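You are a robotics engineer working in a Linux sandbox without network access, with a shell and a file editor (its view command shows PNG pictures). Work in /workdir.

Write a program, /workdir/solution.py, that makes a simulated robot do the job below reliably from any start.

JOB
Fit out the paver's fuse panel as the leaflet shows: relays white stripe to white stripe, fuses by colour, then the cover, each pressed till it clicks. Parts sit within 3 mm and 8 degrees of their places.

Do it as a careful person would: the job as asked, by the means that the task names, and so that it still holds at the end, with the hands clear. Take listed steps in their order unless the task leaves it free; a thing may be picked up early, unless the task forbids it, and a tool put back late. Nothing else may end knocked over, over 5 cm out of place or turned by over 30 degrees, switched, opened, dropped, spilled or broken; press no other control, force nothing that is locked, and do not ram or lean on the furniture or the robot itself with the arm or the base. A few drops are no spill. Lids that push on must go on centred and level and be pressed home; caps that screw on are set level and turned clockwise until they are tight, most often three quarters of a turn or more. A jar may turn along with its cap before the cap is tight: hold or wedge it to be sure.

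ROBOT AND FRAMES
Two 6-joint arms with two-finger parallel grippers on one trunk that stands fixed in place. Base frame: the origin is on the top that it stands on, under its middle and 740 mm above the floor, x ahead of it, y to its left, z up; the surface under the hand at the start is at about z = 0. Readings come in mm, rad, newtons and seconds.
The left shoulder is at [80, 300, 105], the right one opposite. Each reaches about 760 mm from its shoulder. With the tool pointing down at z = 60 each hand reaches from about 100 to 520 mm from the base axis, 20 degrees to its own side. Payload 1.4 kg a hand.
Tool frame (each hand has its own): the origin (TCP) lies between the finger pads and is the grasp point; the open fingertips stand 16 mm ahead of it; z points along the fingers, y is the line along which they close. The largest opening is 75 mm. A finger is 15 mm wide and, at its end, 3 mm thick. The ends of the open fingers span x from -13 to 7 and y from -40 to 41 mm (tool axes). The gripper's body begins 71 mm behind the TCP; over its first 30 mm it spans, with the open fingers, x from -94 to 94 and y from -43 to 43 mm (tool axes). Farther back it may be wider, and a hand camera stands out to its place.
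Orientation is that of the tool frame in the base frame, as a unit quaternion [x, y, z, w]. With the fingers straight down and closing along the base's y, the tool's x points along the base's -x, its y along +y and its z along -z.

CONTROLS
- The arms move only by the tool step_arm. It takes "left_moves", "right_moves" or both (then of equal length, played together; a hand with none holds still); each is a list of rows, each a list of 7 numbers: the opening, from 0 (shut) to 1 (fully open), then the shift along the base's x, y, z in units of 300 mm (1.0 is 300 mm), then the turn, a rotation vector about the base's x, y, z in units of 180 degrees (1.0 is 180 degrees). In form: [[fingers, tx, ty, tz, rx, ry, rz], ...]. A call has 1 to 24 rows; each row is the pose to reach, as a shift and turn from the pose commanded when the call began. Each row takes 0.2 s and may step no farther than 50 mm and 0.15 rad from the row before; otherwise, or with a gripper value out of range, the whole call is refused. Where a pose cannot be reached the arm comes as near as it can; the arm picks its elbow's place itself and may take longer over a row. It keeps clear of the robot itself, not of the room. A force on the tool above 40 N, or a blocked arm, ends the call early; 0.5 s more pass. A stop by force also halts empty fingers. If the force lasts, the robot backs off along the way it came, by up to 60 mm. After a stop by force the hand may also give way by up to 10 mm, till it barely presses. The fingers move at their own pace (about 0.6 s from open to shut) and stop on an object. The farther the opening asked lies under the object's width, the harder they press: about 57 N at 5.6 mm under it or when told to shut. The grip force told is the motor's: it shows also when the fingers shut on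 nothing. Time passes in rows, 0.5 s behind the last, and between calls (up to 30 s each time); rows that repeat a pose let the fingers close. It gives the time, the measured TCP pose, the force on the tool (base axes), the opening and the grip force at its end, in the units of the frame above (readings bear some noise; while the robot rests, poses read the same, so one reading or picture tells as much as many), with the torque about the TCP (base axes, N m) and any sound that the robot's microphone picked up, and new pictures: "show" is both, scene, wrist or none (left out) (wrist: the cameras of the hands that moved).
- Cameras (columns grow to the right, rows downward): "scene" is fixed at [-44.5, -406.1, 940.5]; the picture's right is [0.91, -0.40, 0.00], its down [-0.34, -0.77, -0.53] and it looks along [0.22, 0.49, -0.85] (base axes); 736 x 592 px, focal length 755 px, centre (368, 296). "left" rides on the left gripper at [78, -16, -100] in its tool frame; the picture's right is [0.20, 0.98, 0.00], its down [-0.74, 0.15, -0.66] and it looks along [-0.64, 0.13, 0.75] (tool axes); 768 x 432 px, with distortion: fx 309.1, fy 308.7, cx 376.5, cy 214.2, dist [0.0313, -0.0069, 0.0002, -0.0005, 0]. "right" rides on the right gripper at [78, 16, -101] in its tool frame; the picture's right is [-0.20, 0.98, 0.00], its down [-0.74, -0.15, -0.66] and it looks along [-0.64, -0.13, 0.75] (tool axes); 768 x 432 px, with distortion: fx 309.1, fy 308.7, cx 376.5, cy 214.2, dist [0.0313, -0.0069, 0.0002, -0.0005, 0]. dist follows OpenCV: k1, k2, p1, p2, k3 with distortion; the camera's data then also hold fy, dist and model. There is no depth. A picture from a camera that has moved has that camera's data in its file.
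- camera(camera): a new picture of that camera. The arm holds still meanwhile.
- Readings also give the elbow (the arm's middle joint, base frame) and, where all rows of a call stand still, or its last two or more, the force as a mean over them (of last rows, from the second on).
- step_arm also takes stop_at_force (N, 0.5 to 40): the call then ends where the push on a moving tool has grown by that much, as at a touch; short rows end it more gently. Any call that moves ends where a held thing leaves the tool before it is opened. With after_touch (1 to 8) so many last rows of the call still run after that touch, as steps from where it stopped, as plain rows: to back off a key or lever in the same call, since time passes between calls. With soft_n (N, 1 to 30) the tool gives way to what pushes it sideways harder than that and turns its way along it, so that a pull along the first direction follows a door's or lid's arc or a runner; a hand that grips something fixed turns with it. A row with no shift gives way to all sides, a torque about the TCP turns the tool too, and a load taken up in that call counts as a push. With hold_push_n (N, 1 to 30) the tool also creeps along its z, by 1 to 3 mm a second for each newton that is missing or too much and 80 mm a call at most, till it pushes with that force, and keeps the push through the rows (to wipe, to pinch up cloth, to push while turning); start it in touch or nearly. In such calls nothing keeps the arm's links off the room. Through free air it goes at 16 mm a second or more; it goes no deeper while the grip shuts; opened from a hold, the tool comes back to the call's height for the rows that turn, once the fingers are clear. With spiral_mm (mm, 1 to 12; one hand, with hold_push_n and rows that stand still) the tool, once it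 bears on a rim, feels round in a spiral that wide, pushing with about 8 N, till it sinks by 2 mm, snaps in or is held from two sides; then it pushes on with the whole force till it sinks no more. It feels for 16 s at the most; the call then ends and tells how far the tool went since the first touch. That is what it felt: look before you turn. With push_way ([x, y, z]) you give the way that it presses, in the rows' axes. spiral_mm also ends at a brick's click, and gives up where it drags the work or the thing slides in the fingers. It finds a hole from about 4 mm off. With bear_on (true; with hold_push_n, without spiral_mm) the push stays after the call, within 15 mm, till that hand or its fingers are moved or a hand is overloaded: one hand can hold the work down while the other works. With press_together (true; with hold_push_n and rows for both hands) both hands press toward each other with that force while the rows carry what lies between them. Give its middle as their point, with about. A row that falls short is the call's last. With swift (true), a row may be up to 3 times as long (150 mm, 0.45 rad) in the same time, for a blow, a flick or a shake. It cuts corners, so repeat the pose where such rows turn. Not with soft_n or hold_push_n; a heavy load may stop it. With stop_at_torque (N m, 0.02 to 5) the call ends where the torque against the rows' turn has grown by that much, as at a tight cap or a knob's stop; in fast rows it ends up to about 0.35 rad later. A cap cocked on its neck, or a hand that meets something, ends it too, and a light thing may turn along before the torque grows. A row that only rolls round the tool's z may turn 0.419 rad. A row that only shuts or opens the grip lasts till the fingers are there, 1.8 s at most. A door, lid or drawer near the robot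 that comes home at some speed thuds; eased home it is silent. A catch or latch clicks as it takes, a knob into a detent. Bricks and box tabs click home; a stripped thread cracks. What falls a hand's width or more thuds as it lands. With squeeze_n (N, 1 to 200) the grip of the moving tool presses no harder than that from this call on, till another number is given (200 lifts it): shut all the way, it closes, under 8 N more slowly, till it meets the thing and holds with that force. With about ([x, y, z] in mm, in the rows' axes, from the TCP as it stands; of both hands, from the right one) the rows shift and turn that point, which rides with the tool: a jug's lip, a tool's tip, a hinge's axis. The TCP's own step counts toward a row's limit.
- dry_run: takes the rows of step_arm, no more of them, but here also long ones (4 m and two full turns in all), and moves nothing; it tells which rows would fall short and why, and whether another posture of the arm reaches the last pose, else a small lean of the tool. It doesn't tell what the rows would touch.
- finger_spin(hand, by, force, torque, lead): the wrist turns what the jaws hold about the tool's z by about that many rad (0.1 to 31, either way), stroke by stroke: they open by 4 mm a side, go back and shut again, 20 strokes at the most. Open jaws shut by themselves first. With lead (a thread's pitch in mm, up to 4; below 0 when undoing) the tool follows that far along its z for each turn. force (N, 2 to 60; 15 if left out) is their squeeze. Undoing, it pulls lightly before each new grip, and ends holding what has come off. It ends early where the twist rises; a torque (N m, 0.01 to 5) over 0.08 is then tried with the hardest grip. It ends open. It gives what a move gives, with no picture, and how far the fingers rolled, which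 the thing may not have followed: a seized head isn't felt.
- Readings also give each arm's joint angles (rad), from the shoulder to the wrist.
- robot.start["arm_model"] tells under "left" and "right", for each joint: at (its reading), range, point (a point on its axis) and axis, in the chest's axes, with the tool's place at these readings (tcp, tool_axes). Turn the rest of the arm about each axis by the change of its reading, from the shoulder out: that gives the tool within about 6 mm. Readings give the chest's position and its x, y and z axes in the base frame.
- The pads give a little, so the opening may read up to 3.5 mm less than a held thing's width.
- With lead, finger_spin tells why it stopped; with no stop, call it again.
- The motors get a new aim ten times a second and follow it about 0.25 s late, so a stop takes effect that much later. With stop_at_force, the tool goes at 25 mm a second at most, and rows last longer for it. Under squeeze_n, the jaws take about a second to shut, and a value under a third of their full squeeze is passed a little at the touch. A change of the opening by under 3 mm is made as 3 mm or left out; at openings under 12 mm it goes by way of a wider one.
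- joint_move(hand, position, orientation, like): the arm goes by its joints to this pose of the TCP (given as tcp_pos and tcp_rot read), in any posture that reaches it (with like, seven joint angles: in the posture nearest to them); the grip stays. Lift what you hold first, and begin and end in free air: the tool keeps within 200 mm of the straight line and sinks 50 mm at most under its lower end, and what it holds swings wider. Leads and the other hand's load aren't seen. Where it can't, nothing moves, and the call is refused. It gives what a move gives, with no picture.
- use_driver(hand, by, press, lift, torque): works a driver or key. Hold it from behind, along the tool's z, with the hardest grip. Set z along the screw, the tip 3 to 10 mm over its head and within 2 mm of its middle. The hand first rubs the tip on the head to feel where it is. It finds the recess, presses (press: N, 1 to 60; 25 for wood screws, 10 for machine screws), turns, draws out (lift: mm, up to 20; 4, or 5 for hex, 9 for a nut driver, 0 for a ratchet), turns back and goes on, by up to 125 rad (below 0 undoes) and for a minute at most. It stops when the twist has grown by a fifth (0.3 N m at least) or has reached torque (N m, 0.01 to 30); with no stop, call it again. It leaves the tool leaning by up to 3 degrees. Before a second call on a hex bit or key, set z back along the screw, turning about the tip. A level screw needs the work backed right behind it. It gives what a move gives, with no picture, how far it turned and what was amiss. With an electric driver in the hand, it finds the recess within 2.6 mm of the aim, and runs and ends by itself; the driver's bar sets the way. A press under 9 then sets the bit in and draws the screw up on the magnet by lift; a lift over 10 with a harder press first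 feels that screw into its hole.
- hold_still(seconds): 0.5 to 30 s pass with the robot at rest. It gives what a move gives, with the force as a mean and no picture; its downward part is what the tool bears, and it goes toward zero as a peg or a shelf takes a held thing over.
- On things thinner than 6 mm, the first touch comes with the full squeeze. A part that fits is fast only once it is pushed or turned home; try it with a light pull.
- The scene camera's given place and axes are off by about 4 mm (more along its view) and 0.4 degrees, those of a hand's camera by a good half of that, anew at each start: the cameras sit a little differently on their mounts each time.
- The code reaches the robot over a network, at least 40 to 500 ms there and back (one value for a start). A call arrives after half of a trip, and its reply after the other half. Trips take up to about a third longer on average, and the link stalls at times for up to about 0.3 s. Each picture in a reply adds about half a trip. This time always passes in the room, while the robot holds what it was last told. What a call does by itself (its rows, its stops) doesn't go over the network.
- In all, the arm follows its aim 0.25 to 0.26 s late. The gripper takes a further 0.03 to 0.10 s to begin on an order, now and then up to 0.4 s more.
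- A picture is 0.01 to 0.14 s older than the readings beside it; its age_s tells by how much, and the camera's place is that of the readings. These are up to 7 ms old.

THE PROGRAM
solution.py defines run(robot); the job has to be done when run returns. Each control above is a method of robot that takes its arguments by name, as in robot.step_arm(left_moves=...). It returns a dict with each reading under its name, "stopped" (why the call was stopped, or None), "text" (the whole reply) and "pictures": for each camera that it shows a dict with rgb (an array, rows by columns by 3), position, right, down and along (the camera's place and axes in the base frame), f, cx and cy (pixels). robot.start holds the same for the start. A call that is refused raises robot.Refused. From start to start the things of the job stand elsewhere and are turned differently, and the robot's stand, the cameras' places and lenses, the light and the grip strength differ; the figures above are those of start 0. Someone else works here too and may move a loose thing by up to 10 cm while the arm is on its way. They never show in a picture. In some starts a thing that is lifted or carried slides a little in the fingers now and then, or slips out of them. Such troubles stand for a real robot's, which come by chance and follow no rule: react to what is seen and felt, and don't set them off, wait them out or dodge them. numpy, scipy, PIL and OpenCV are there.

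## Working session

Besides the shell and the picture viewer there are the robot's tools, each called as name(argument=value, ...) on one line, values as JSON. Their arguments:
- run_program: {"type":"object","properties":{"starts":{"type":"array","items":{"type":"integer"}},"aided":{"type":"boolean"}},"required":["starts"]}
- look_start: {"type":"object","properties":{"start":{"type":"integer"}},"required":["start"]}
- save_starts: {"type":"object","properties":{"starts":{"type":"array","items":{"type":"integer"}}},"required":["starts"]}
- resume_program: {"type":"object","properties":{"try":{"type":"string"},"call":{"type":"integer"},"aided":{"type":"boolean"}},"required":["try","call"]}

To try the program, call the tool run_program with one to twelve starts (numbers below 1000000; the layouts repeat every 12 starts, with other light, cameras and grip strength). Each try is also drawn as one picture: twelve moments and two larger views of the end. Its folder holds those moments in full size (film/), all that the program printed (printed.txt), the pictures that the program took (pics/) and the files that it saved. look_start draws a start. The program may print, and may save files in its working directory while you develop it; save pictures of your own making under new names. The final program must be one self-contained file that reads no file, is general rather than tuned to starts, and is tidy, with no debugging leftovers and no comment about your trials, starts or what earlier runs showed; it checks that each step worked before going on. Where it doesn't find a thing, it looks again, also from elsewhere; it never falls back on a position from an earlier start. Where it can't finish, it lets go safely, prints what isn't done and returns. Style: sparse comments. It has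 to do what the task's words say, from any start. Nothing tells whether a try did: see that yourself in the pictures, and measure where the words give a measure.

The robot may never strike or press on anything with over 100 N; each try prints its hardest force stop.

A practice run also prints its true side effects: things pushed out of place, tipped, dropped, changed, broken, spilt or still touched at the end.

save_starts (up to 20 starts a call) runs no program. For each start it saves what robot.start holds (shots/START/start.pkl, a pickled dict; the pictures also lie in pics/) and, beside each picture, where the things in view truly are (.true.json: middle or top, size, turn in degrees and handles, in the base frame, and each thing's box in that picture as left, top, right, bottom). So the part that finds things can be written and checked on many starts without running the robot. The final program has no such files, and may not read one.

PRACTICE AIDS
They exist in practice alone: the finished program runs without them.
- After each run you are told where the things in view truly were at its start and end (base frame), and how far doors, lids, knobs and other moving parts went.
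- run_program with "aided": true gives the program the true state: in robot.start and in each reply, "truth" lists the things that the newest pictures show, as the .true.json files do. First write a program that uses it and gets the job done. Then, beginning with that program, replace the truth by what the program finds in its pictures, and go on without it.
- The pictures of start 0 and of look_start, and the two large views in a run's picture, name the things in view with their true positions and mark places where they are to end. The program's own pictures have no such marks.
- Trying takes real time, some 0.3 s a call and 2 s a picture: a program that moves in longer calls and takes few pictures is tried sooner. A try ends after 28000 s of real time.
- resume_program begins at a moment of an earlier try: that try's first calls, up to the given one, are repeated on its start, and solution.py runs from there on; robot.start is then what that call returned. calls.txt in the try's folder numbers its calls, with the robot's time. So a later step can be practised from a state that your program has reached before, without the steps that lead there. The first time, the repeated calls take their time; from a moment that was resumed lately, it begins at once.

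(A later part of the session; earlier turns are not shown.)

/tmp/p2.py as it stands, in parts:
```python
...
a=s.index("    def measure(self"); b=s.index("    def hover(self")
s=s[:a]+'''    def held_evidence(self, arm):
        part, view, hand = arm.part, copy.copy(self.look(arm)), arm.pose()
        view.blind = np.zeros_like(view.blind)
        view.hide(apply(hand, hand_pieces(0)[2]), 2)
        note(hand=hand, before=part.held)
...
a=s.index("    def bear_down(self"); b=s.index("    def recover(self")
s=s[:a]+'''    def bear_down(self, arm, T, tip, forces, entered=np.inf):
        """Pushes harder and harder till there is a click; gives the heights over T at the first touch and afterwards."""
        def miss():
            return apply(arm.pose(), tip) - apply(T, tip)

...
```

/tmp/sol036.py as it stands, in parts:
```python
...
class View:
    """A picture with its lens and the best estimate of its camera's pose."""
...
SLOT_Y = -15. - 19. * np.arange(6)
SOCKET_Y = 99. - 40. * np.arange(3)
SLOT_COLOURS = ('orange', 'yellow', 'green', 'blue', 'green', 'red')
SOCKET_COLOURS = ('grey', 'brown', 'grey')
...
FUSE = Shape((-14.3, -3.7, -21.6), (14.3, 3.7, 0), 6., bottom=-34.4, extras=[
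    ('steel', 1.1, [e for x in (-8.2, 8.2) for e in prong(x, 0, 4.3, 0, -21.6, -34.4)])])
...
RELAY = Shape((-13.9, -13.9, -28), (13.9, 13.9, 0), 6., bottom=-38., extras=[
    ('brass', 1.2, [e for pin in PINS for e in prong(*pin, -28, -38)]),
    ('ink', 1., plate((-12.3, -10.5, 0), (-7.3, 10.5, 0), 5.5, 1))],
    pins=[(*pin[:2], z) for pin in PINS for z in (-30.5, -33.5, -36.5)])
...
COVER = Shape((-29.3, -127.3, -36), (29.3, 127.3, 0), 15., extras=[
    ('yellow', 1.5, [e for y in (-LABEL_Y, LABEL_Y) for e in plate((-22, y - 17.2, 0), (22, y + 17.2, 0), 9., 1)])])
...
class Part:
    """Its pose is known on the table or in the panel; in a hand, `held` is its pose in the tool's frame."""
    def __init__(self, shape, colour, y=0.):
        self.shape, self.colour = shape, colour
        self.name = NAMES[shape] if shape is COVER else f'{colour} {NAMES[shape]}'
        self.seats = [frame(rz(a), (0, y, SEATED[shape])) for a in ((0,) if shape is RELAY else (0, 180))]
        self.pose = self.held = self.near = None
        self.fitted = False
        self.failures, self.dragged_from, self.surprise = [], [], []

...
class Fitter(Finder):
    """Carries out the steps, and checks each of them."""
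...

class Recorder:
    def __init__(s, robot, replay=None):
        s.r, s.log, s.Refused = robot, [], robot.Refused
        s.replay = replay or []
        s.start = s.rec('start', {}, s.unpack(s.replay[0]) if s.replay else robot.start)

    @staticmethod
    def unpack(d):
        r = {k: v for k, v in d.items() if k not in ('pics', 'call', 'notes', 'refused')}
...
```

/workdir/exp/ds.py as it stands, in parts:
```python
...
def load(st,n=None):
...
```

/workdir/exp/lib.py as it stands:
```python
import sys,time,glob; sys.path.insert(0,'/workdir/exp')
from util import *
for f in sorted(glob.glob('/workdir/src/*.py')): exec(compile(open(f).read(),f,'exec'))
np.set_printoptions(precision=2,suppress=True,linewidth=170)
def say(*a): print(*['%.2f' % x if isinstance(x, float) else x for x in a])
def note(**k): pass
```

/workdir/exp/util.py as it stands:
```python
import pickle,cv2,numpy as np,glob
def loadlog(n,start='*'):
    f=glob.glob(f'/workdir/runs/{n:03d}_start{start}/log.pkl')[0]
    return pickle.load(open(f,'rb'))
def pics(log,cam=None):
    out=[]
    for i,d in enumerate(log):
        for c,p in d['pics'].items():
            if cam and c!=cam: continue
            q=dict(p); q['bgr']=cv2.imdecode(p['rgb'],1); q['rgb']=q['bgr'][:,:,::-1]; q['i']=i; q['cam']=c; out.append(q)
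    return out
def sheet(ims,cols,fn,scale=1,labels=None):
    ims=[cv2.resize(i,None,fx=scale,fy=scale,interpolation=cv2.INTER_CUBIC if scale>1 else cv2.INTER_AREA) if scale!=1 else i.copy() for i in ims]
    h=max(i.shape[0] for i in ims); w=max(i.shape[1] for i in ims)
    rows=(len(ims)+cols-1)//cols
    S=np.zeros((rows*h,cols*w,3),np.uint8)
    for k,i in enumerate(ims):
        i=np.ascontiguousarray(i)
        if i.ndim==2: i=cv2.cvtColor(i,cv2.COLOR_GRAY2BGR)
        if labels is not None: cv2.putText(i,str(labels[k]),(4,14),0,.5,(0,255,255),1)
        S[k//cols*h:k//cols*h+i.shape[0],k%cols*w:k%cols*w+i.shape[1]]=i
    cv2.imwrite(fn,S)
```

run_program(starts=[120,121,123,125,127,128,129,130], aided=true)

```text
start 120: the program ran to its end; ended at 2007 s after 1198 calls; force stops 0; side effects: none; picture: runs/036_start120/film.png
truly, at the start (base frame, mm): orange fuse middle [333.0, -101.0, 4.0], turned 75.0 degrees; yellow fuse middle [88.0, 98.0, 4.0], turned 103.0 degrees; green fuse middle [171.0, 84.0, 4.0], turned 107.0 degrees; blue fuse middle [198.0, -138.0, 22.0], turned 61.0 degrees; green fuse middle [81.0, 10.0, 4.0], turned -13.0 degrees; red fuse middle [124.0, -186.0, 4.0], turned 117.0 degrees; grey relay middle [232.0, 326.0, 14.0], turned -12.0 degrees; brown relay middle [219.0, 159.0, 14.0], turned 79.0 degrees; grey relay middle [135.0, 174.0, 14.0], turned 84.0 degrees; fuse panel cover middle [240.0, 436.0, 18.0], turned 8.0 degrees; terminals box middle [665.0, -330.0, 30.0], turned -95.0 degrees; fuse panel leaflet middle [534.0, -21.0, 133.0], turned -96.0 degrees; contact cleaner can middle [665.0, 650.0, 99.0], turned -70.0 degrees
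truly, at the end (base frame, mm): fuse panel cover middle [330.0, 150.0, 46.0], turned -90.0 degrees
The panel is fitted out.

calls 1199 pics 178 cpu 198

start 121: the program ran to its end; ended at 1651 s after 997 calls; force stops 0; side effects: none; picture: runs/036_start121/film.png
truly, at the start (base frame, mm): orange fuse middle [383.0, -180.0, 4.0], turned -166.0 degrees; yellow fuse middle [142.0, -49.0, 4.0], turned -50.0 degrees; green fuse middle [256.0, -83.0, 4.0], turned -177.0 degrees; blue fuse middle [314.0, -337.0, 4.0], turned -130.0 degrees; green fuse middle [147.0, -157.0, 4.0], turned 161.0 degrees; red fuse middle [176.0, -267.0, 4.0], turned 89.0 degrees; grey relay middle [183.0, 190.0, 14.0], turned -57.0 degrees; brown relay middle [77.0, 54.0, 14.0], turned 61.0 degrees; grey relay middle [187.0, 57.0, 14.0], turned -147.0 degrees; fuse panel cover middle [387.0, 391.0, 18.0], turned 58.0 degrees; terminals box middle [665.0, -430.0, 30.0], turned -95.0 degrees; fuse panel leaflet middle [578.0, 20.0, 133.0], turned -84.0 degrees; contact cleaner can middle [665.0, 550.0, 99.0], turned -70.0 degrees
truly, at the end (base frame, mm): fuse panel cover middle [330.0, 50.0, 46.0], turned -90.0 degrees
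The panel is fitted out.

calls 998 pics 152 cpu 141

start 123: the program ran to its end; ended at 1752 s after 936 calls; force stops 0; side effects: none; picture: runs/036_start123/film.png
truly, at the start (base frame, mm): orange fuse middle [134.0, 233.0, 4.0], turned 19.0 degrees; yellow fuse middle [211.0, 270.0, 4.0], turned -102.0 degrees; green fuse middle [272.0, 122.0, 4.0], turned 47.0 degrees; blue fuse middle [87.0, 165.0, 4.0], turned -175.0 degrees; green fuse middle [216.0, 25.0, 4.0], turned -143.0 degrees; red fuse middle [296.0, -35.0, 4.0], turned -105.0 degrees; grey relay middle [346.0, 442.0, 14.0], turned 118.0 degrees; brown relay middle [294.0, 322.0, 14.0], turned 5.0 degrees; grey relay middle [416.0, 317.0, 14.0], turned 38.0 degrees; fuse panel cover middle [631.0, 313.0, 18.0], turned -46.0 degrees; terminals box middle [308.0, -421.0, 30.0], turned -140.0 degrees; fuse panel leaflet middle [571.0, -21.0, 133.0], turned -134.0 degrees
truly, at the end (base frame, mm): fuse panel cover middle [410.0, 156.0, 46.0], turned -135.0 degrees; terminals box middle [308.0, -421.0, 30.0], turned -140.0 degrees
The panel is fitted out.

calls 937 pics 155 cpu 138

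start 125: the program ran to its end; ended at 2968 s after 1215 calls; force stops 0; side effects: none; picture: runs/036_start125/film.png
truly, at the start (base frame, mm): yellow fuse middle [324.0, -338.0, 4.0], turned -103.0 degrees; green fuse middle [387.0, -363.0, 4.0], turned 179.0 degrees; blue fuse middle [570.0, -290.0, 4.0], turned 74.0 degrees; green fuse middle [443.0, -458.0, 4.0], turned 29.0 degrees; red fuse middle [541.0, -355.0, 4.0], turned 41.0 degrees; grey relay middle [172.0, -49.0, 14.0], turned 13.0 degrees; brown relay middle [331.0, -226.0, 14.0], turned 128.0 degrees; grey relay middle [214.0, -178.0, 14.0], turned -76.0 degrees; fuse panel cover middle [293.0, 143.0, 18.0], turned -28.0 degrees; contact cleaner can middle [293.0, 435.0, 99.0], turned -25.0 degrees; fuse panel leaflet middle [605.0, -63.0, 133.0], turned -49.0 degrees
truly, at the end (base frame, mm): orange fuse middle [279.0, -249.0, 4.0], turned 90.0 degrees; yellow fuse middle [434.0, -180.0, 41.0], turned 135.0 degrees; green fuse middle [447.0, -193.0, 41.0], turned -45.0 degrees; blue fuse middle [461.0, -207.0, 41.0], turned 135.0 degrees; green fuse middle [283.0, -251.0, 12.0], turned 88.0 degrees; red fuse middle [541.0, -355.0, 4.0], turned 41.0 degrees; grey relay middle [404.0, -162.0, 50.0], turned 8.0 degrees; brown relay middle [368.0, -114.0, 35.0], turned -45.0 degrees; grey relay middle [340.0, -86.0, 35.0], turned -45.0 degrees; fuse panel cover middle [293.0, 143.0, 18.0], turned -28.0 degrees
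Not fitted: grey relay, orange fuse, green fuse, red fuse, cover

calls 1216 pics 255 cpu 559

start 127: the program ran to its end; ended at 1557 s after 952 calls; force stops 0; side effects: none; picture: runs/036_start127/film.png
truly, at the start (base frame, mm): orange fuse middle [336.0, -168.0, 4.0], turned -81.0 degrees; yellow fuse middle [261.0, -44.0, 8.0], turned 156.0 degrees; green fuse middle [97.0, 3.0, 4.0], turned 55.0 degrees; green fuse middle [138.0, -109.0, 4.0], turned -12.0 degrees; grey relay middle [151.0, 182.0, 14.0], turned -132.0 degrees; brown relay middle [133.0, 80.0, 14.0], turned 147.0 degrees; grey relay middle [214.0, 141.0, 14.0], turned 139.0 degrees; fuse panel cover middle [322.0, 383.0, 18.0], turned -50.0 degrees; fuse panel leaflet middle [551.0, 57.0, 133.0], turned -91.0 degrees; terminals box middle [665.0, -430.0, 30.0], turned -95.0 degrees; contact cleaner can middle [665.0, 550.0, 99.0], turned -70.0 degrees
truly, at the end (base frame, mm): fuse panel cover middle [330.0, 50.0, 46.0], turned -90.0 degrees
The panel is fitted out.

calls 953 pics 142 cpu 118

start 128: the program ran to its end; ended at 2435 s after 1536 calls; force stops 1, the hardest at 40 N; side effects: none; picture: runs/036_start128/film.png
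truly, at the start (base frame, mm): orange fuse middle [145.0, -91.0, 4.0], turned 70.0 degrees; yellow fuse middle [149.0, 60.0, 4.0], turned -170.0 degrees; green fuse middle [261.0, -51.0, 9.0], turned 136.0 degrees; blue fuse middle [317.0, -184.0, 4.0], turned -155.0 degrees; green fuse middle [258.0, -115.0, 4.0], turned -172.0 degrees; red fuse middle [133.0, -171.0, 4.0], turned 46.0 degrees; grey relay middle [232.0, 192.0, 14.0], turned -99.0 degrees; brown relay middle [215.0, 104.0, 14.0], turned -92.0 degrees; grey relay middle [150.0, 207.0, 14.0], turned 37.0 degrees; fuse panel cover middle [241.0, 354.0, 18.0], turned 143.0 degrees; fuse panel leaflet middle [541.0, 17.0, 133.0], turned -93.0 degrees; terminals box middle [665.0, -430.0, 30.0], turned -95.0 degrees; contact cleaner can middle [665.0, 550.0, 99.0], turned -70.0 degrees
truly, at the end (base frame, mm): fuse panel cover middle [330.0, 50.0, 46.0], turned 90.0 degrees
The panel is fitted out.

calls 1537 pics 226 cpu 189

start 129: the program ran to its end; ended at 2055 s after 1078 calls; force stops 0; side effects: none; picture: runs/036_start129/film.png
truly, at the start (base frame, mm): orange fuse middle [258.0, -118.0, 10.0], turned 94.0 degrees; yellow fuse middle [130.0, -11.0, 4.0], turned -96.0 degrees; green fuse middle [68.0, -72.0, 4.0], turned -78.0 degrees; blue fuse middle [244.0, -361.0, 4.0], turned -54.0 degrees; green fuse middle [83.0, -107.0, 4.0], turned 48.0 degrees; red fuse middle [325.0, -270.0, 4.0], turned 43.0 degrees; grey relay middle [267.0, 222.0, 14.0], turned -76.0 degrees; brown relay middle [223.0, 53.0, 14.0], turned 148.0 degrees; grey relay middle [222.0, 156.0, 14.0], turned 133.0 degrees; fuse panel cover middle [455.0, 311.0, 18.0],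 turned 87.0 degrees; fuse panel leaflet middle [526.0, -85.0, 133.0], turned -87.0 degrees; terminals box middle [665.0, -480.0, 30.0], turned -95.0 degrees; contact cleaner can middle [665.0, 500.0, 99.0], turned -70.0 degrees
truly, at the end (base frame, mm): fuse panel cover middle [330.0, 0.0, 46.0], turned -90.0 degrees
The panel is fitted out.

calls 1079 pics 163 cpu 198

start 130: the program ran to its end; ended at 1751 s after 848 calls; force stops 0; side effects: none; picture: runs/036_start130/film.png
truly, at the start (base frame, mm): orange fuse middle [114.0, -182.0, 4.0], turned 173.0 degrees; yellow fuse middle [254.0, -164.0, 4.0], turned -180.0 degrees; green fuse middle [158.0, -60.0, 4.0], turned -25.0 degrees; blue fuse middle [223.0, -404.0, 4.0], turned -156.0 degrees; green fuse middle [24.0, -154.0, 4.0], turned -149.0 degrees; red fuse middle [302.0, -275.0, 4.0], turned -166.0 degrees; grey relay middle [81.0, -45.0, 14.0], turned 126.0 degrees; brown relay middle [220.0, -38.0, 14.0], turned -125.0 degrees; grey relay middle [229.0, 28.0, 14.0], turned -33.0 degrees; fuse panel cover middle [399.0, 270.0, 18.0], turned 176.0 degrees; fuse panel leaflet middle [562.0, -131.0, 133.0], turned -96.0 degrees; contact cleaner can middle [665.0, 450.0, 99.0], turned -70.0 degrees; terminals box middle [665.0, -530.0, 30.0], turned -95.0 degrees
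truly, at the end (base frame, mm): orange fuse middle [330.0, -65.0, 41.0], turned -90.0 degrees; yellow fuse middle [330.0, -84.0, 41.0], turned -90.0 degrees; green fuse middle [329.0, -141.0, 41.0], turned -90.0 degrees; blue fuse middle [330.0, -122.0, 41.0], turned -90.0 degrees; green fuse middle [329.0, -103.0, 41.0], turned 90.0 degrees; red fuse middle [330.0, -160.0, 41.0], turned -90.0 degrees; grey relay middle [330.0, -31.0, 35.0], turned -90.0 degrees; brown relay middle [330.0, 9.0, 35.0], turned -90.0 degrees; grey relay middle [330.0, 49.0, 35.0], turned -90.0 degrees; fuse panel cover middle [330.0, -50.0, 46.0], turned 90.0 degrees
The panel is fitted out.

calls 849 pics 143 cpu 126
```

```bash
cd /workdir; cp exp/final_v2.py solution.py; for d in runs/036_*; do echo "#### $d"; grep -E "DROP|inserted False|pressed|STOPPED|REFUSED|^[a-zA-Z]" $d/say.txt | grep -v "dropped on purpose" | cut -c1-150 | head -50; grep -E "==|inserted True|pressed True" $d/say.txt | awk '/==/{n=$3" "$4} /True/{printf "%s, ", n}'; echo; done
```

```text
#### runs/036_start120
[232] DROP brown relay panel [ 0. 15. 84.] [0.15 0.99 0.01]
[593] DROP green fuse panel [ 55.  95. 104.] [-0.74  0.02  0.67]
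[690] DROP blue fuse panel [  -4. -101.   87.] [0.06 1.   0.01]
blue fuse: it shows too badly from there
blue fuse: it shows too badly from there
[784] DROP green fuse any [ 36. -74. 100.] [-0.73  0.03  0.68]
blue fuse: it shows too badly from there
[1034] inserted False 1.20 [-4.07  3.93  0.7   0.63  0.98 -0.09]
[1046] pressed False [ -3.64   3.71 -10.02   0.02   0.02   0.  ]
blue fuse: it did not click
The panel is fitted out.
grey relay, brown relay, grey relay, orange fuse, yellow fuse, green fuse, green fuse, red fuse, blue fuse, cover insert, 
#### runs/036_start121
[288] DROP brown relay panel [-64.  60.  79.] [ 0.76  0.65 -0.  ]
[368] inserted False 8.26 [ 0.29 -0.5   8.49 -0.32 -0.25  0.34]
[384] inserted False 8.52 [ 0.74 -0.02  9.07 -0.27 -0.43  0.07]
[526] DROP orange fuse panel [  58. -100.   79.] [ 0.59 -0.05 -0.8 ]
orange fuse: something is in the way
[812] DROP green fuse panel [  8. -76. 106.] [-0.59 -0.13  0.79]
[886] DROP red fuse any [ -87. -337.   51.] [ 0.14 -0.2  -0.97]
The panel is fitted out.
grey relay, brown relay, grey relay, orange fuse, yellow fuse, green fuse, blue fuse, green fuse, red fuse, cover insert, 
#### runs/036_start123
[309] DROP grey relay panel [-24.  26. 116.] [-0.23  0.97 -0.  ]
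[550] DROP green fuse panel [  50. -102.   83.] [ 0.73 -0.01 -0.68]
[708] DROP green fuse any [-104.   -3.   49.] [-0.  0.  1.]
[792] DROP red fuse panel [ 16. -58.  99.] [-0.64 -0.13  0.76]
The panel is fitted out.
grey relay, brown relay, grey relay, orange fuse, yellow fuse, green fuse, blue fuse, green fuse, red fuse, cover insert, 
#### runs/036_start125
[343] DROP grey relay panel [-20.  19.  83.] [ 0.21  0.98 -0.01]
grey relay: there is no way to bring it to its place
grey relay: it is nowhere to be seen
grey relay: it is nowhere to be seen
grey relay: it is nowhere to be seen
grey relay: there is no way to bring it to its place
grey relay: it is nowhere to be seen
grey relay: it is nowhere to be seen
grey relay: it is nowhere to be seen
orange fuse: something is in the way
orange fuse: something is in the way
orange fuse: something is in the way
[986] DROP green fuse panel [ 5. -9. 94.] [-0.63  0.01  0.77]
[1136] DROP green fuse any [ -41. -101.   99.] [-0.37  0.5   0.78]
Not fitted: grey relay, orange fuse, green fuse, red fuse, cover
grey relay, brown relay, yellow fuse, green fuse, blue fuse, 
#### runs/036_start127
[131] DROP grey relay panel [-21.  74.  81.] [0.29 0.96 0.01]
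brown relay: something is in the way
[590] DROP green fuse any [-88. -86.  95.] [ 0.25 -0.18 -0.95]
[687] DROP blue fuse panel [  41. -107.   84.] [-0.69 -0.05  0.72]
[793] DROP green fuse panel [ 36. -99. 109.] [-0.73 -0.04  0.69]
The panel is fitted out.
grey relay, brown relay, grey relay, orange fuse, yellow fuse, green fuse, blue fuse, green fuse, red fuse, cover insert, 
#### runs/036_start128
[329] DROP brown relay panel [ -6. 121. 115.] [-0.59  0.8  -0.05]
[599] DROP orange fuse panel [ 30. -17.  82.] [-0.68  0.05  0.73]
[755] DROP yellow fuse any [ -1. -61.  79.] [ 0.59  0.08 -0.8 ]
yellow fuse: it shows too badly from there
yellow fuse: it shows too badly from there
[858] inserted False 6.48 [ 0.82 -1.14  6.35  0.12 -0.09 -0.06]
  [870] STOPPED stopped in row 4 (right hand): the force on the tool passed its limit at 40 N (the readings are from after the stop); the commanded po
[871] pressed False [-14.78  -1.53   1.67  -0.01   0.06   0.  ]
green fuse: it did not click
blue fuse: something is in the way
[985] inserted False 18.77 [ 1.64  1.15 18.93  0.43 -0.58 -0.31]
[1017] inserted False 18.08 [ 2.72  6.78 18.94  1.63 -0.73  0.54]
[1040] inserted False 18.16 [ 1.63  3.84 18.85  1.06 -0.7   0.5 ]
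[1063] inserted False 17.26 [ 3.47  3.05 17.98  0.8  -0.71 -0.11]
[1080] inserted False 15.47 [ 4.21  3.02 16.42  1.23 -0.96  0.04]
[1094] inserted False 6.58 [-2.01 -4.49  6.77 -1.13  0.84 -0.19]
[1103] pressed False [ -8.32  -6.53 -13.01  -0.04   0.03  -0.  ]
blue fuse: it did not click
[1248] DROP green fuse panel [46.  6. 92.] [ 0.73  0.   -0.68]
The panel is fitted out.
grey relay, brown relay, grey relay, orange fuse, green fuse, blue fuse, green fuse, red fuse, yellow fuse, cover insert, 
#### runs/036_start129
[332] DROP grey relay panel [ 0. 19. 86.] [-0.03  1.   -0.01]
[521] DROP orange fuse any [-99. -28.  47.] [-0.01  0.06  1.  ]
[596] DROP yellow fuse panel [ -2. -35.  99.] [ 0.65  0.11 -0.75]
[907] DROP red fuse panel [  6. -60.  98.] [-0.62 -0.08  0.78]
The panel is fitted out.
grey relay, brown relay, grey relay, orange fuse, yellow fuse, green fuse, blue fuse, green fuse, red fuse, cover insert, 
#### runs/036_start130
[128] DROP grey relay panel [ 1. 99. 87.] [-0.02  1.   -0.01]
[388] DROP orange fuse panel [-11. -48.  80.] [-0.62 -0.03  0.78]
[449] DROP yellow fuse any [-63. -76.  52.] [ 0.04  0.   -1.  ]
[524] DROP green fuse panel [ 28. -72. 104.] [-0.74 -0.04  0.67]
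green fuse: something is in the way
The panel is fitted out.
grey relay, brown relay, grey relay, orange fuse, yellow fuse, green fuse, blue fuse, green fuse, red fuse, cover insert, 
```

```bash
cd /workdir; awk -F'[][]' '$2>=340 && $2<=520 || /^[a-z]/' runs/036_start125/say.txt | grep -v -E "sight|down|reset|way round|push" | cut -c1-170 | head -70; cat exp/ps.py; cat /tmp/dp.py
```

```text
[340] gripped 26.90 27.80
[341] measure grey relay 2.34 lean 2 [-3.7 -0.   2.6] 0.77 err [ 0.   1.6 -0.1] tilt 3/0
[341] == grey relay insert right 0.39 [-0. 15. 56.] tilt 3 t=661
[343] DROP grey relay panel [-20.  19.  83.] [ 0.21  0.98 -0.01]
grey relay: dropped on purpose
[352]   try grey relay [44. 28. 26.] 0.53
[352]   fit grey relay [34.39 29.74 19.2 ] [-0.88  0.42  0.2 ] 1 0.52 1.00
[352]   try grey relay [-44.  16.  26.] 0.50
[352]   fit grey relay [-41.69   8.09   3.03] [-0.1   0.26  0.96] 2 0.28 0.93
[352]   try grey relay [208. 288.   4.] 0.46
[352]   fit grey relay [197.36 280.86   9.43] [-0.84  0.52 -0.13] 1 0.20 0.74
[352]   try grey relay [-44.  -8.  26.] 0.44
[352]   fit grey relay [-41.87   1.31   3.58] [-0.09  0.32  0.94] 2 0.27 0.95
[352]   try grey relay [-44.  40.  26.] 0.44
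[352]   fit grey relay [-43.17  42.22   9.59] [-0.09  0.09  0.99] 2 0.29 0.88
[352]   try grey relay [192. 272.  14.] 0.39
[352]   fit grey relay [190.08 274.15  12.73] [-0.83  0.54 -0.12] 1 0.19 0.77
[352]   try grey relay [-44.  88.  26.] 0.37
[352]   fit grey relay [-44.82  92.71  12.92] [-0.09 -0.99  0.14] 2 0.30 1.00
[352]   try grey relay [224. 228.   4.] 0.37
[352]   fit grey relay [230.99 216.98  10.72] [ 0.43 -0.86 -0.27] 1 0.22 0.53
[352]   try grey relay [40. -8. 26.] 0.34
[352]   fit grey relay [ 41.32 -16.21  22.82] [0.37 0.17 0.91] 2 0.20 0.79
[352]   try grey relay [-40. -32.  26.] 0.33
[352]   fit grey relay [-45.27 -20.93   0.09] [ 0.08 -0.    1.  ] 2 0.30 0.94
[352]   try grey relay [68. 40.  4.] 0.33
[352]   fit grey relay [55.22 40.68  0.64] [-0.63 -0.77 -0.02] 1 0.34 0.93
[352]   try grey relay [200. 220.   4.] 0.32
[352]   fit grey relay [205.83 212.26  10.75] [ 0.48 -0.85 -0.23] 1 0.30 0.39
[352]   try grey relay [-40. -56.  26.] 0.28
[352]   fit grey relay [-34.91 -59.79  17.76] [-0.87  0.07  0.49] 1 0.34 1.00
[352]   try grey relay [ 40. -32.  26.] 0.28
[352]   fit grey relay [ 39.29 -29.87  24.59] [ 0.4  -0.15  0.9 ] 2 0.22 0.80
[352]   try grey relay [-96. -40.  14.] 0.27
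[352]   fit grey relay [-98.77 -47.7   22.7 ] [ 0.21 -0.09  0.97] 1 0.39 1.00
[352]   try grey relay [ -28. -140.   26.] 0.27
[352]   fit grey relay [ -30.06 -129.31   20.06] [-0.63  0.59  0.51] 1 0.32 1.00
[352]   try grey relay [20. 16. 40.] 0.26
[352]   fit grey relay [11.78  9.19 49.29] [0.59 0.81 0.04] 2 0.62 0.94
[352] == grey relay take left 3.39 [16. 15. 56.] tilt 45 t=331
[362] recheck grey relay 40.40 [0.81 0.98 1.  ] err [0.4 0.9 0.2] tilt 90/90
[368]   try grey relay [ 44. -16.  26.] 0.56
[368]   fit grey relay [ 47.21 -27.72  24.44] [-0.97  0.01  0.25] 2 0.43 1.00
[368]   try grey relay [ 28. 148.  26.] 0.54
[368]   fit grey relay [ 22.32 143.68  17.83] [ 0.4  -0.03  0.92] 2 0.24 0.98
[368]   try grey relay [ 72. -36.   4.] 0.46
[368]   fit grey relay [ 61.2  -32.96  13.9 ] [-0.79  0.61  0.  ] 1 0.40 1.00
[368]   try grey relay [-40.  24.  26.] 0.45
[368]   fit grey relay [-31.38  17.15  10.93] [-0.19 -0.07  0.98] 1 0.45 0.67
[368]   try grey relay [ 44. -40.  26.] 0.43
[368]   fit grey relay [ 47.06 -30.73  23.92] [-0.97  0.03  0.24] 2 0.41 1.00
[368]   try grey relay [-40.   0.  26.] 0.41
[368]   fit grey relay [-30.93  11.2   11.26] [-0.23  0.2   0.95] 1 0.53 0.80
[368]   try grey relay [-24. 148.  26.] 0.39
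[368]   fit grey relay [-29.28 144.87  13.74] [-0.27  0.01  0.96] 2 0.36 0.92
[368]   try grey relay [40. 24. 14.] 0.39
[368]   fit grey relay [46.16 25.91 14.65] [-0.94  0.    0.33] 2 0.38 0.61
[368]   try grey relay [-40. -24.  26.] 0.35
[368]   fit grey relay [-31.38 -15.86  11.6 ] [-0.2   0.25  0.95] 1 0.26 0.98
[368]   try grey relay [228. 256.   4.] 0.34
[368]   fit grey relay [216.45 251.3   -1.94] [ 0.24 -0.97  0.07] 1 0.56 1.00
[368]   try grey relay [ 72. -60.   4.] 0.34
[368]   fit grey relay [ 79.95 -49.84  13.23] [ 0.46  0.86 -0.2 ] 1 0.29 0.93
[368]   try grey relay [180. 412.   4.] 0.33
[368]   fit grey relay [166.32 403.02   4.34] [ 0.85 -0.41 -0.33] 1 0.25 0.98
[368]   try grey relay [40. 48. 14.] 0.33
[368]   fit grey relay [40.14 39.12 19.09] [-0.94  0.04  0.33] 2 0.29 0.49
[368]   try grey relay [140. 396.   4.] 0.33
[368]   fit grey relay [143.33 385.51  13.44] [ 0.93  0.17 -0.32] 1 0.38 0.93
[368]   try grey relay [ -28. -140.   26.] 0.33
import sys,glob,json,cv2,numpy as np
exec(open('/workdir/exp/lib.py').read())
d=glob.glob('runs/%03d_start%s'%(int(sys.argv[1].split(':')[0]),sys.argv[1].split(':')[1]))[0]
a,b=map(int,sys.argv[2].split('-')); ims=[];lab=[]
fs=[f for f in sorted(glob.glob(d+'/pics/*.png'),key=lambda f:int(f.split('/')[-1].split('_')[0])) if a<=int(f.split('/')[-1].split('_')[0])<=b]
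for f in fs[:48]:
    im=cv2.imread(f); ims.append(cv2.resize(im[50:260,275:485],(160,160))); lab.append(f.split('/')[-1][:-4].replace('_left','L').replace('_right','R'))
print(len(fs)); sheet(ims,8,'v/a.png',1,lab)
exec(open('/workdir/exp/lib.py').read())
ims=[];lab=[]
for d in sorted(glob.glob('runs/%03d_*'%int(sys.argv[1]))):
    L=pickle.load(open(d+'/log.pkl','rb'))
    for k,e in enumerate(L):
        if e['call'][1].get('show')=='both':
            t=[t for t in e.get('truth',[]) if 'cover' in t['name']]
            print(d[-3:],k,[{a:b for a,b in x.items() if a in('centre','yaw','tilt','size')} for x in t])
            im=cv2.imdecode(e['pics']['scene']['rgb'],1); ims.append(cv2.resize(im,(420,338))); lab.append(d[-3:]+' %d'%k)
sheet(ims,4,'v/a.png',1,lab)
```

```bash
cd /workdir; awk -F'[][]' '$2>=352 && $2<=700 || /^[a-z]/' runs/036_start125/say.txt | grep -v -E "sight|down|reset|way round|push|try |fit " | cut -c1-170 | head -40
cat > exp/pv.py <<'EOF'
# python exp/pv.py run:start a-b [name] : pictures of a dev log, with the truth of the named things
import sys
exec(open('/workdir/exp/lib.py').read())
n,st=sys.argv[1].split(':'); a,b=map(int,sys.argv[2].split('-'))
L=pickle.load(open('runs/%03d_start%s/log.pkl'%(int(n),st),'rb')); ims=[];lab=[]
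for k,e in enumerate(L[:b+1]):
    if k>=a:
        for c,p in e['pics'].items():
            ims.append(cv2.resize(cv2.imdecode(p['rgb'],1),(640,360))); lab.append('%d %s'%(k,c))
        if e['pics'] and len(sys.argv)>3:
            print(k,[(np.round(t['centre']),t.get('yaw'),t.get('tilt')) for t in e.get('truth',[]) if sys.argv[3] in t['name']])
sheet(ims[:8],2,'v/a.png',1,lab[:8])
EOF
python exp/pv.py 36:125 345-372 "grey relay"
```

```text
grey relay: dropped on purpose
[352] == grey relay take left 3.39 [16. 15. 56.] tilt 45 t=331
[362] recheck grey relay 40.40 [0.81 0.98 1.  ] err [0.4 0.9 0.2] tilt 90/90
grey relay: there is no way to bring it to its place
[438] views 20 uncovered 55 of 747
grey relay: it is nowhere to be seen
[500] views 21 uncovered 49 of 747
grey relay: it is nowhere to be seen
[562] views 19 uncovered 52 of 747
grey relay: it is nowhere to be seen
[570] == grey relay take left 3.91 [-19. 208.  32.] tilt 44 t=1417
[574] recheck grey relay 45.77 [0.1  0.69 1.  ] err [-14.5  87.5 -12.1] tilt 125/0
[578] == grey relay take right 7.14 [-411.  211.   30.] tilt 47 t=1339
[592] recheck grey relay 30.48 [0.25 0.   0.57] err [-413.7  107.9  -12.7] tilt 99/0
[596] == grey relay take left 8.63 [200. 364.  21.] tilt 0 t=1482
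[608] recheck grey relay 42.09 [0.04 0.   1.  ] err [197.5 266.7 -24. ] tilt 21/0
[614] == grey relay take left 3.71 [-36. 216.  23.] tilt 30 t=1590
[618] recheck grey relay 42.72 [0.11 0.   1.  ] err [-38.3 118.7 -27.1] tilt 24/0
[622] == grey relay take right 3.98 [-129.  -32.   32.] tilt 45 t=1561
[632] recheck grey relay 48.21 [0.36 0.41 1.  ] err [-125.5  -42.3  -29.2] tilt 8/90
[636] == grey relay take right 3.26 [-59.  17.  33.] tilt 30 t=1657
[640] recheck grey relay 5.63 [0.29 0.42 1.  ] err [-54.6  10.4 -28.3] tilt 73/90
[644] == grey relay take right 3.90 [-106.  -26.   35.] tilt 45 t=1694
[648] recheck grey relay 8.42 [0.58 1.   1.  ] err [-114.5  -40.9  -20.7] tilt 99/90
grey relay: there is no way to bring it to its place
grey relay: it is nowhere to be seen
grey relay: it is nowhere to be seen
grey relay: it is nowhere to be seen
orange fuse: something is in the way
orange fuse: something is in the way
orange fuse: something is in the way
green fuse: dropped on purpose
green fuse: dropped on purpose
345 [(array([ 413., -146.,   50.]), 9.0, 90), (array([340., -86.,  35.]), -45.0, 0)]
348 [(array([ 413., -146.,   50.]), 9.0, 90), (array([340., -86.,  35.]), -45.0, 0)]
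352 [(array([ 413., -146.,   50.]), 9.0, 90), (array([340., -86.,  35.]), -45.0, 0)]
362 [(array([ 413., -146.,   50.]), 9.0, 90), (array([340., -86.,  35.]), -45.0, 0)]
364 [(array([ 413., -146.,   50.]), 9.0, 90), (array([340., -86.,  35.]), -45.0, 0)]
368 [(array([ 413., -146.,   50.]), 9.0, 90), (array([340., -86.,  35.]), -45.0, 0)]
372 [(array([ 413., -146.,   50.]), 9.0, 90), (array([340., -86.,  35.]), -45.0, 0)]
```

View /workdir/v/a.png

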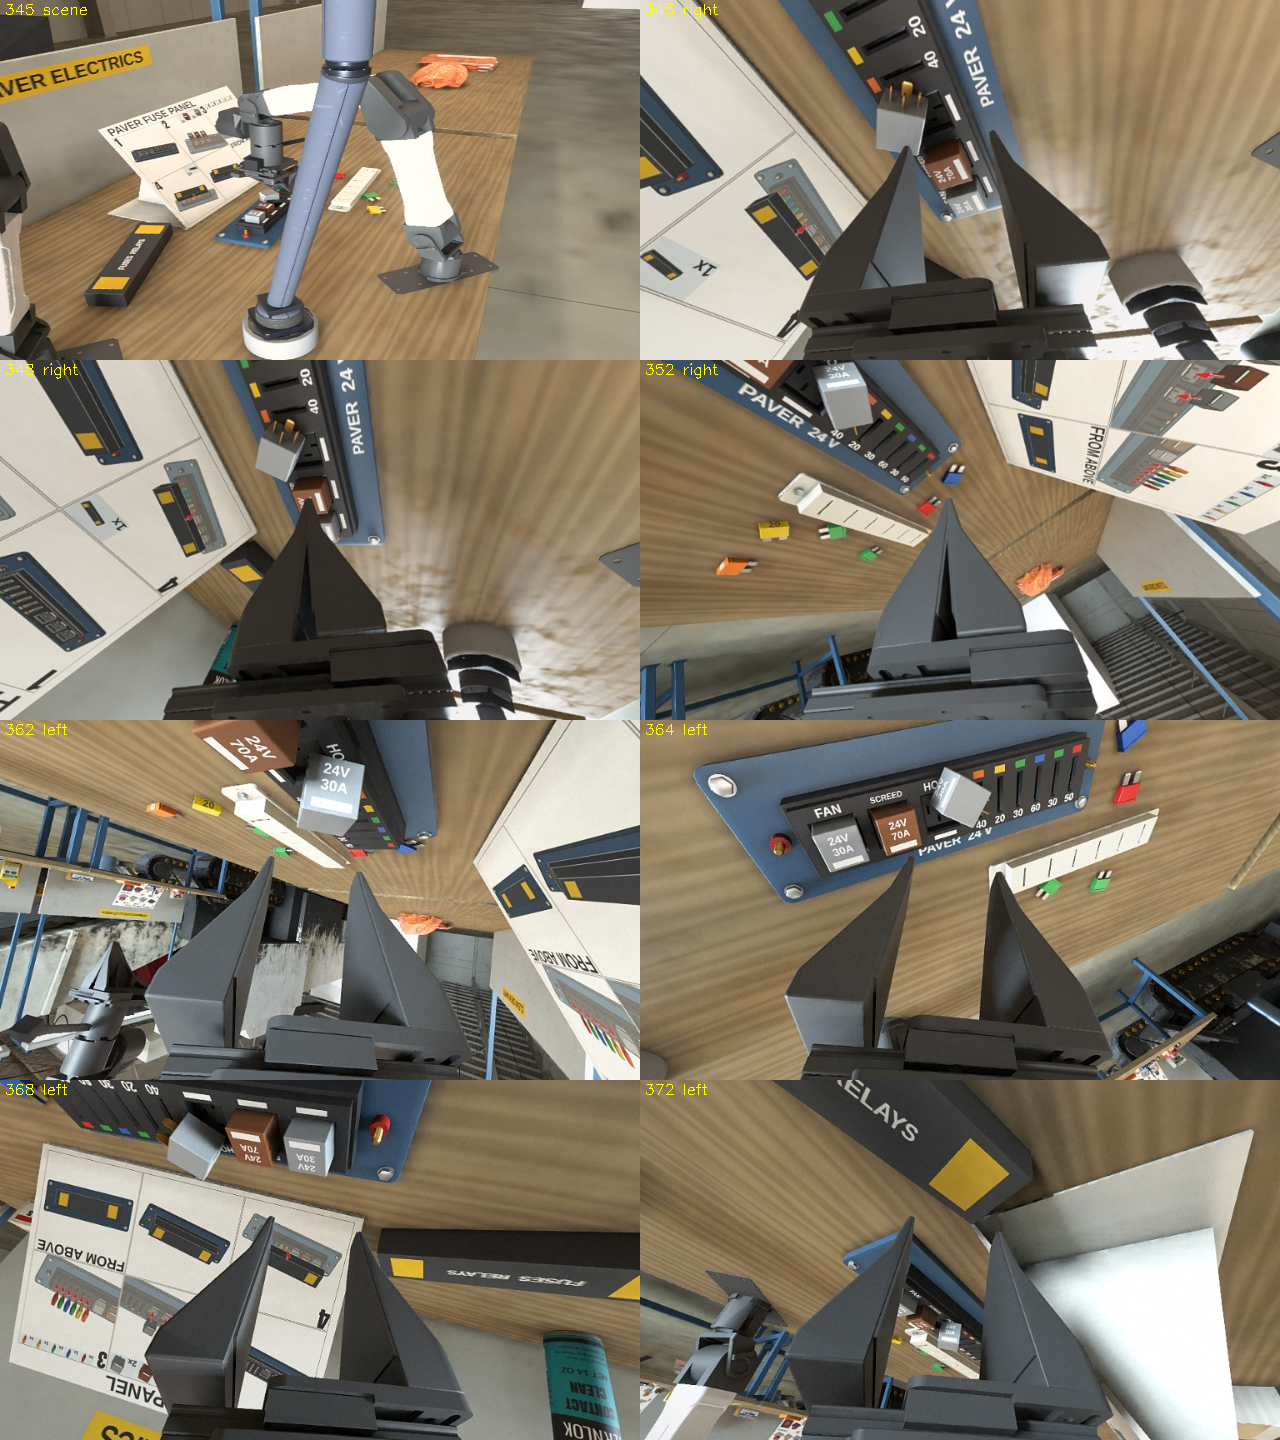

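```bash
cd /workdir; export OMP_NUM_THREADS=1 OPENBLAS_NUM_THREADS=1; cat exp/lib.py | head -40
cat > exp/rs.py <<'EOF'
# python exp/rs.py solution run:start:call out.pkl : replays a log offline; saves the fitter's state just after that call's processing
import sys,pickle,numpy as np,glob
G={}; exec(open(sys.argv[1]).read(),G)
n,st,calls=sys.argv[2].split(':'); calls=[int(c) for c in calls.split(',')]
log=pickle.load(open(glob.glob('runs/%03d_start%s/log.pkl'%(int(n),st))[0],'rb'))[:max(calls)+1]
class Done(BaseException): pass
class Fake:
    class Refused(Exception): pass
    def __getattr__(s,n):
        def f(**k): raise Done
        return f
def dump(tag):
    b=G['FITTER']
    arms=[{k:v for k,v in a.__dict__.items() if k not in('robot','part')} for a in b.arms]
    views=[{k:(v if k!='arm' else v.name) for k,v in w.__dict__.items()} for w in b.views]
    parts=[{k:v for k,v in p.__dict__.items() if k in('pose','held','near','fitted','dragged_from')} for p in b.parts]
    fails=[[(a.name,T) for a,T in p.failures] for p in b.parts]
    pickle.dump(dict(stand=b.stand,fixtures=b.fixtures,unseen=b.unseen,parts=parts,fails=fails,arms=arms,views=views,start=b.robot.start,
        hold=[None if a.part is None else b.parts.index(a.part) for a in b.arms],truth=G['REC'].log[-1].get('truth')),open('%s_%s.pkl'%(sys.argv[3],tag),'wb'))
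    print('dumped',tag)
_next=G['Plan'].next_step; _find=G['Finder'].find
def next_step(self,arm):
    k=len(G['REC'].log)-1
    if k in calls: dump('p%d'%k)
    return _next(self,arm)
def find(self,parts):
    k=len(G['REC'].log)-1
    if k in calls: dump('f%d'%k)
    return _find(self,parts)
G['Plan'].next_step=next_step; G['Finder'].find=find
G['REC']=G['Recorder'](Fake(),log)
try: G['_run'](G['REC'])
except Done: pass
EOF
cat > exp/ld.py <<'EOF'
exec(open('/workdir/exp/lib.py').read())
def load(path):
    d=pickle.load(open(path,'rb'))
    class R: start=d['start']
    b=Fitter(R())
    b.parts=([Part(RELAY,*p) for p in zip(SOCKET_COLOURS,SOCKET_Y)]+[Part(FUSE,*p) for p in zip(SLOT_COLOURS,SLOT_Y)]+[Part(COVER,'dark')])
    b.stand,b.fixtures,b.unseen=d['stand'],d['fixtures'],d['unseen']
    for a,s,h in zip(b.arms,d['arms'],d['hold']):
        a.__dict__.update(s); a.part=None if h is None else b.parts[h]
    name={a.name:a for a in b.arms}
    for p,s,f in zip(b.parts,d['parts'],d['fails']):
        p.__dict__.update(s); p.failures=[(name[n],T) for n,T in f]
    for s in d['views']:
        v=View.__new__(View); v.__dict__.update(s); v.arm=name[s['arm']]; b.views.append(v)
    b.truth=d['truth']
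    return b
EOF
mkdir -p /tmp/st; grep -E "^\[(6[7-9][0-9]|7[0-9][0-9]|10[0-9][0-9])\]|^[a-z]" runs/036_start120/say.txt | grep -v -E "sight|down|reset|way round|try |fit " | cut -c1-150 | head -90
(time python exp/rs.py /tmp/sol036.py 36:125:352,362,368,372 /tmp/st/s125) 2>&1 | tail
```

```text
import sys,time,glob; sys.path.insert(0,'/workdir/exp')
from util import *
for f in sorted(glob.glob('/workdir/src/*.py')): exec(compile(open(f).read(),f,'exec'))
np.set_printoptions(precision=2,suppress=True,linewidth=170)
def say(*a): print(*['%.2f' % x if isinstance(x, float) else x for x in a])
def note(**k): pass
brown relay: dropped on purpose
green fuse: dropped on purpose
[670] track green fuse 0.38 lean 15 [-3.7 -0.  10.8] 0.64 err [-0.6 -0.4  0.1] tilt 1/1
[673]   push 4 [0.3  0.19 8.68 0.01 0.17 0.04] None
[674]   push 8 [-1.1   0.35  5.1   0.16  0.35 -0.03] None
[675]   push 11 [-0.84  0.66  2.83  0.18  0.33  0.01] None
[676]   push 14 [-1.49  1.39 -0.5   0.21  0.38  0.05] snap
[677] inserted True 8.68 [-0.04  0.47  0.64 -0.2   0.17  0.12]
[679] == blue fuse take left 0.67 [-131. -285.   44.] tilt 15 t=1100
[683] recheck blue fuse 1.97 [0.73 0.85 1.  ] err [-1.3 -0.3 -1. ] tilt 1/0
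[687] gripped 28.00 28.60
[688] measure blue fuse 2.08 lean 16 [-0.8  0.2  7.7] 0.69 err [-0.3 -1.1 -2.4] tilt 1/1
[688] == blue fuse insert left 0.06 [ -0. -69.  65.] tilt 16 t=1116
[690] DROP blue fuse panel [  -4. -101.   87.] [0.06 1.   0.01]
blue fuse: dropped on purpose
[697] == blue fuse take left 0.64 [ -23. -158.   39.] tilt 0 t=1133
[701] recheck blue fuse 24.76 [0.7  0.95 1.  ] 
[705] == blue fuse drag right 3.20 [ -40. -178.   44.] tilt 3 t=675
[715] recheck blue fuse 23.59 [0.7 1.  1. ] 
blue fuse: it shows too badly from there
[720] == blue fuse drag right 3.31 [ -43. -177.   44.] tilt 5 t=1183
[724] recheck blue fuse 1.81 [1.09 0.95 1.  ] 
[729]   touched [-0.04  0.57 -3.36  0.01 -0.01  0.  ] -5.00
[730]   dragged [29.3  27.14 -2.39  0.   -0.   -0.  ] [29.16 27.05  0.  ] [-7.3, -6.6, -1.3]
[735] == blue fuse drag left 6.65 [ -52. -141.   42.] tilt 22 t=1160
[745] recheck blue fuse 24.46 [0.6 1.  1. ] err [-1.1  0.9  0. ] tilt 178/180
[749] == blue fuse drag left 6.72 [ -53. -141.   42.] tilt 22 t=1248
[753] recheck blue fuse 36.68 [0.62 1.   1.  ] err [-1.3  0.6 -0.1] tilt 180/180
blue fuse: it shows too badly from there
[754] == green fuse drag left 0.13 [-164.  -76.   23.] tilt 1 t=1262
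[758] recheck green fuse 1.65 [0.95 1.   1.  ] err [-0.3 -0.7 -0. ] tilt 87/89
[761]   touched [-0.93  1.43 -1.66  0.    0.    0.  ] -5.00
[763]   dragged [-40.58  20.25  -1.9   -0.02  -0.04  -0.  ] [-47.63  27.5    0.  ] [3.6, -6.2, 4.1]
[771] == green fuse take left 0.48 [-195.  -60.   17.] tilt 0 t=1301
[775] recheck green fuse 0.70 [0.91 1.   1.  ] err [-0.6  0.4  0.1] tilt 90/89
[781] gripped 28.00 28.60
[782] measure green fuse 1.05 lean 88 [-3.8  0.1 10.9] 0.86 err [-0.2  1.1 -0.2] tilt 89/89
[782] == green fuse pivot left 0.47 [ 48. -75.  53.] tilt 46 t=1319
[784] DROP green fuse any [ 36. -74. 100.] [-0.73  0.03  0.68]
green fuse: dropped on purpose
[791] == green fuse take left 5.63 [ 55. -70.  28.] tilt 0 t=1340
[795] recheck green fuse 1.31 [0.87 0.99 1.  ] err [-0.3 -0.5  1.1] tilt 65/64
blue fuse: it shows too badly from there
[1002] recheck blue fuse 2.80 [0.35 0.54 1.  ] err [  1.3  -7.2 -10.3] tilt 27/152
[1011] gripped 27.40 28.60
[1012] measure blue fuse 3.41 lean 12 [-1.8  0.3  6.4] 0.68 err [  1.1  -4.3 -10.1] tilt 13/153
[1012] == blue fuse insert left 1.61 [ -0. -69.  64.] tilt 12 t=1721
[1016] track blue fuse 0.36 lean 11 [-1.5  0.3  6.4] 0.44 err [  0.4  -1.5 -10.9] tilt 1/166
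[1023] track blue fuse 0.57 lean 9 [-1.1  0.1  6.5] 0.52 err [ -0.3  -2.3 -11.5] tilt 1/167
[1026]   push 4 [-5.1   4.42  1.2   0.88  1.15 -0.27] None
[1027]   push 8 [-4.26  5.45  0.11  0.89  1.26  0.03] None
[1028]   push 11 [-4.92  4.77 -0.11  0.85  1.3  -0.06] None
[1029]   push 14 [-5.46  3.9  -0.68  0.88  1.32 -0.2 ] None
[1030]   push 17 [-7.08  4.31 -2.1   1.03  1.49 -0.25] None
[1031]   push 20 [-6.94  5.25 -2.46  1.09  1.55 -0.17] None
[1032]   push 23 [-7.2   5.5  -3.84  1.12  1.67 -0.14] None
[1033]   push 26 [-7.97  5.74 -6.11  1.4   1.99 -0.16] None
[1034] inserted False 1.20 [-4.07  3.93  0.7   0.63  0.98 -0.09]
[1045]   push 4 [-5.34  4.65 -9.13  1.21  1.49 -0.04] None
[1046] pressed False [ -3.64   3.71 -10.02   0.02   0.02   0.  ]
blue fuse: it did not click
[1047] == blue fuse take left 0.83 [ -0. -71.  58.] tilt 0 t=1770
[1051] recheck blue fuse 5.97 [0.49 0.73 1.  ] err [-1.8  5.6 -9.2] tilt 4/141
[1055] == blue fuse take left 10.92 [ -3. -63.  55.] tilt 45 t=1785
[1059] recheck blue fuse 2.63 [0.64 0.48 1.  ] err [-0.9 -1.4 -1.1] tilt 141/141
[1070] gripped 28.30 28.60
[1071] measure blue fuse 1.81 lean -94 [ 8.2 -0.2 14.5] 0.82 err [-0.4 -0.5 -1. ] tilt 138/141
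[1077] track blue fuse 0.36 lean -93 [ 8.3 -0.2 14.5] 0.82 err [-0.2  0.4 -1.9] tilt 89/92
[1090] == blue fuse take left 2.99 [-112.  183.   17.] tilt 0 t=1843
[1096] recheck blue fuse 3.11 [1.03 1.   1.  ] err [-0.2  0.1  0.1] tilt 90/89
grey relay: dropped on purpose
dumped f352
dumped p352
dumped f368
dumped p368
grey relay: there is no way to bring it to its place

real	1m29.199s
user	1m26.348s
sys	0m3.227s
```

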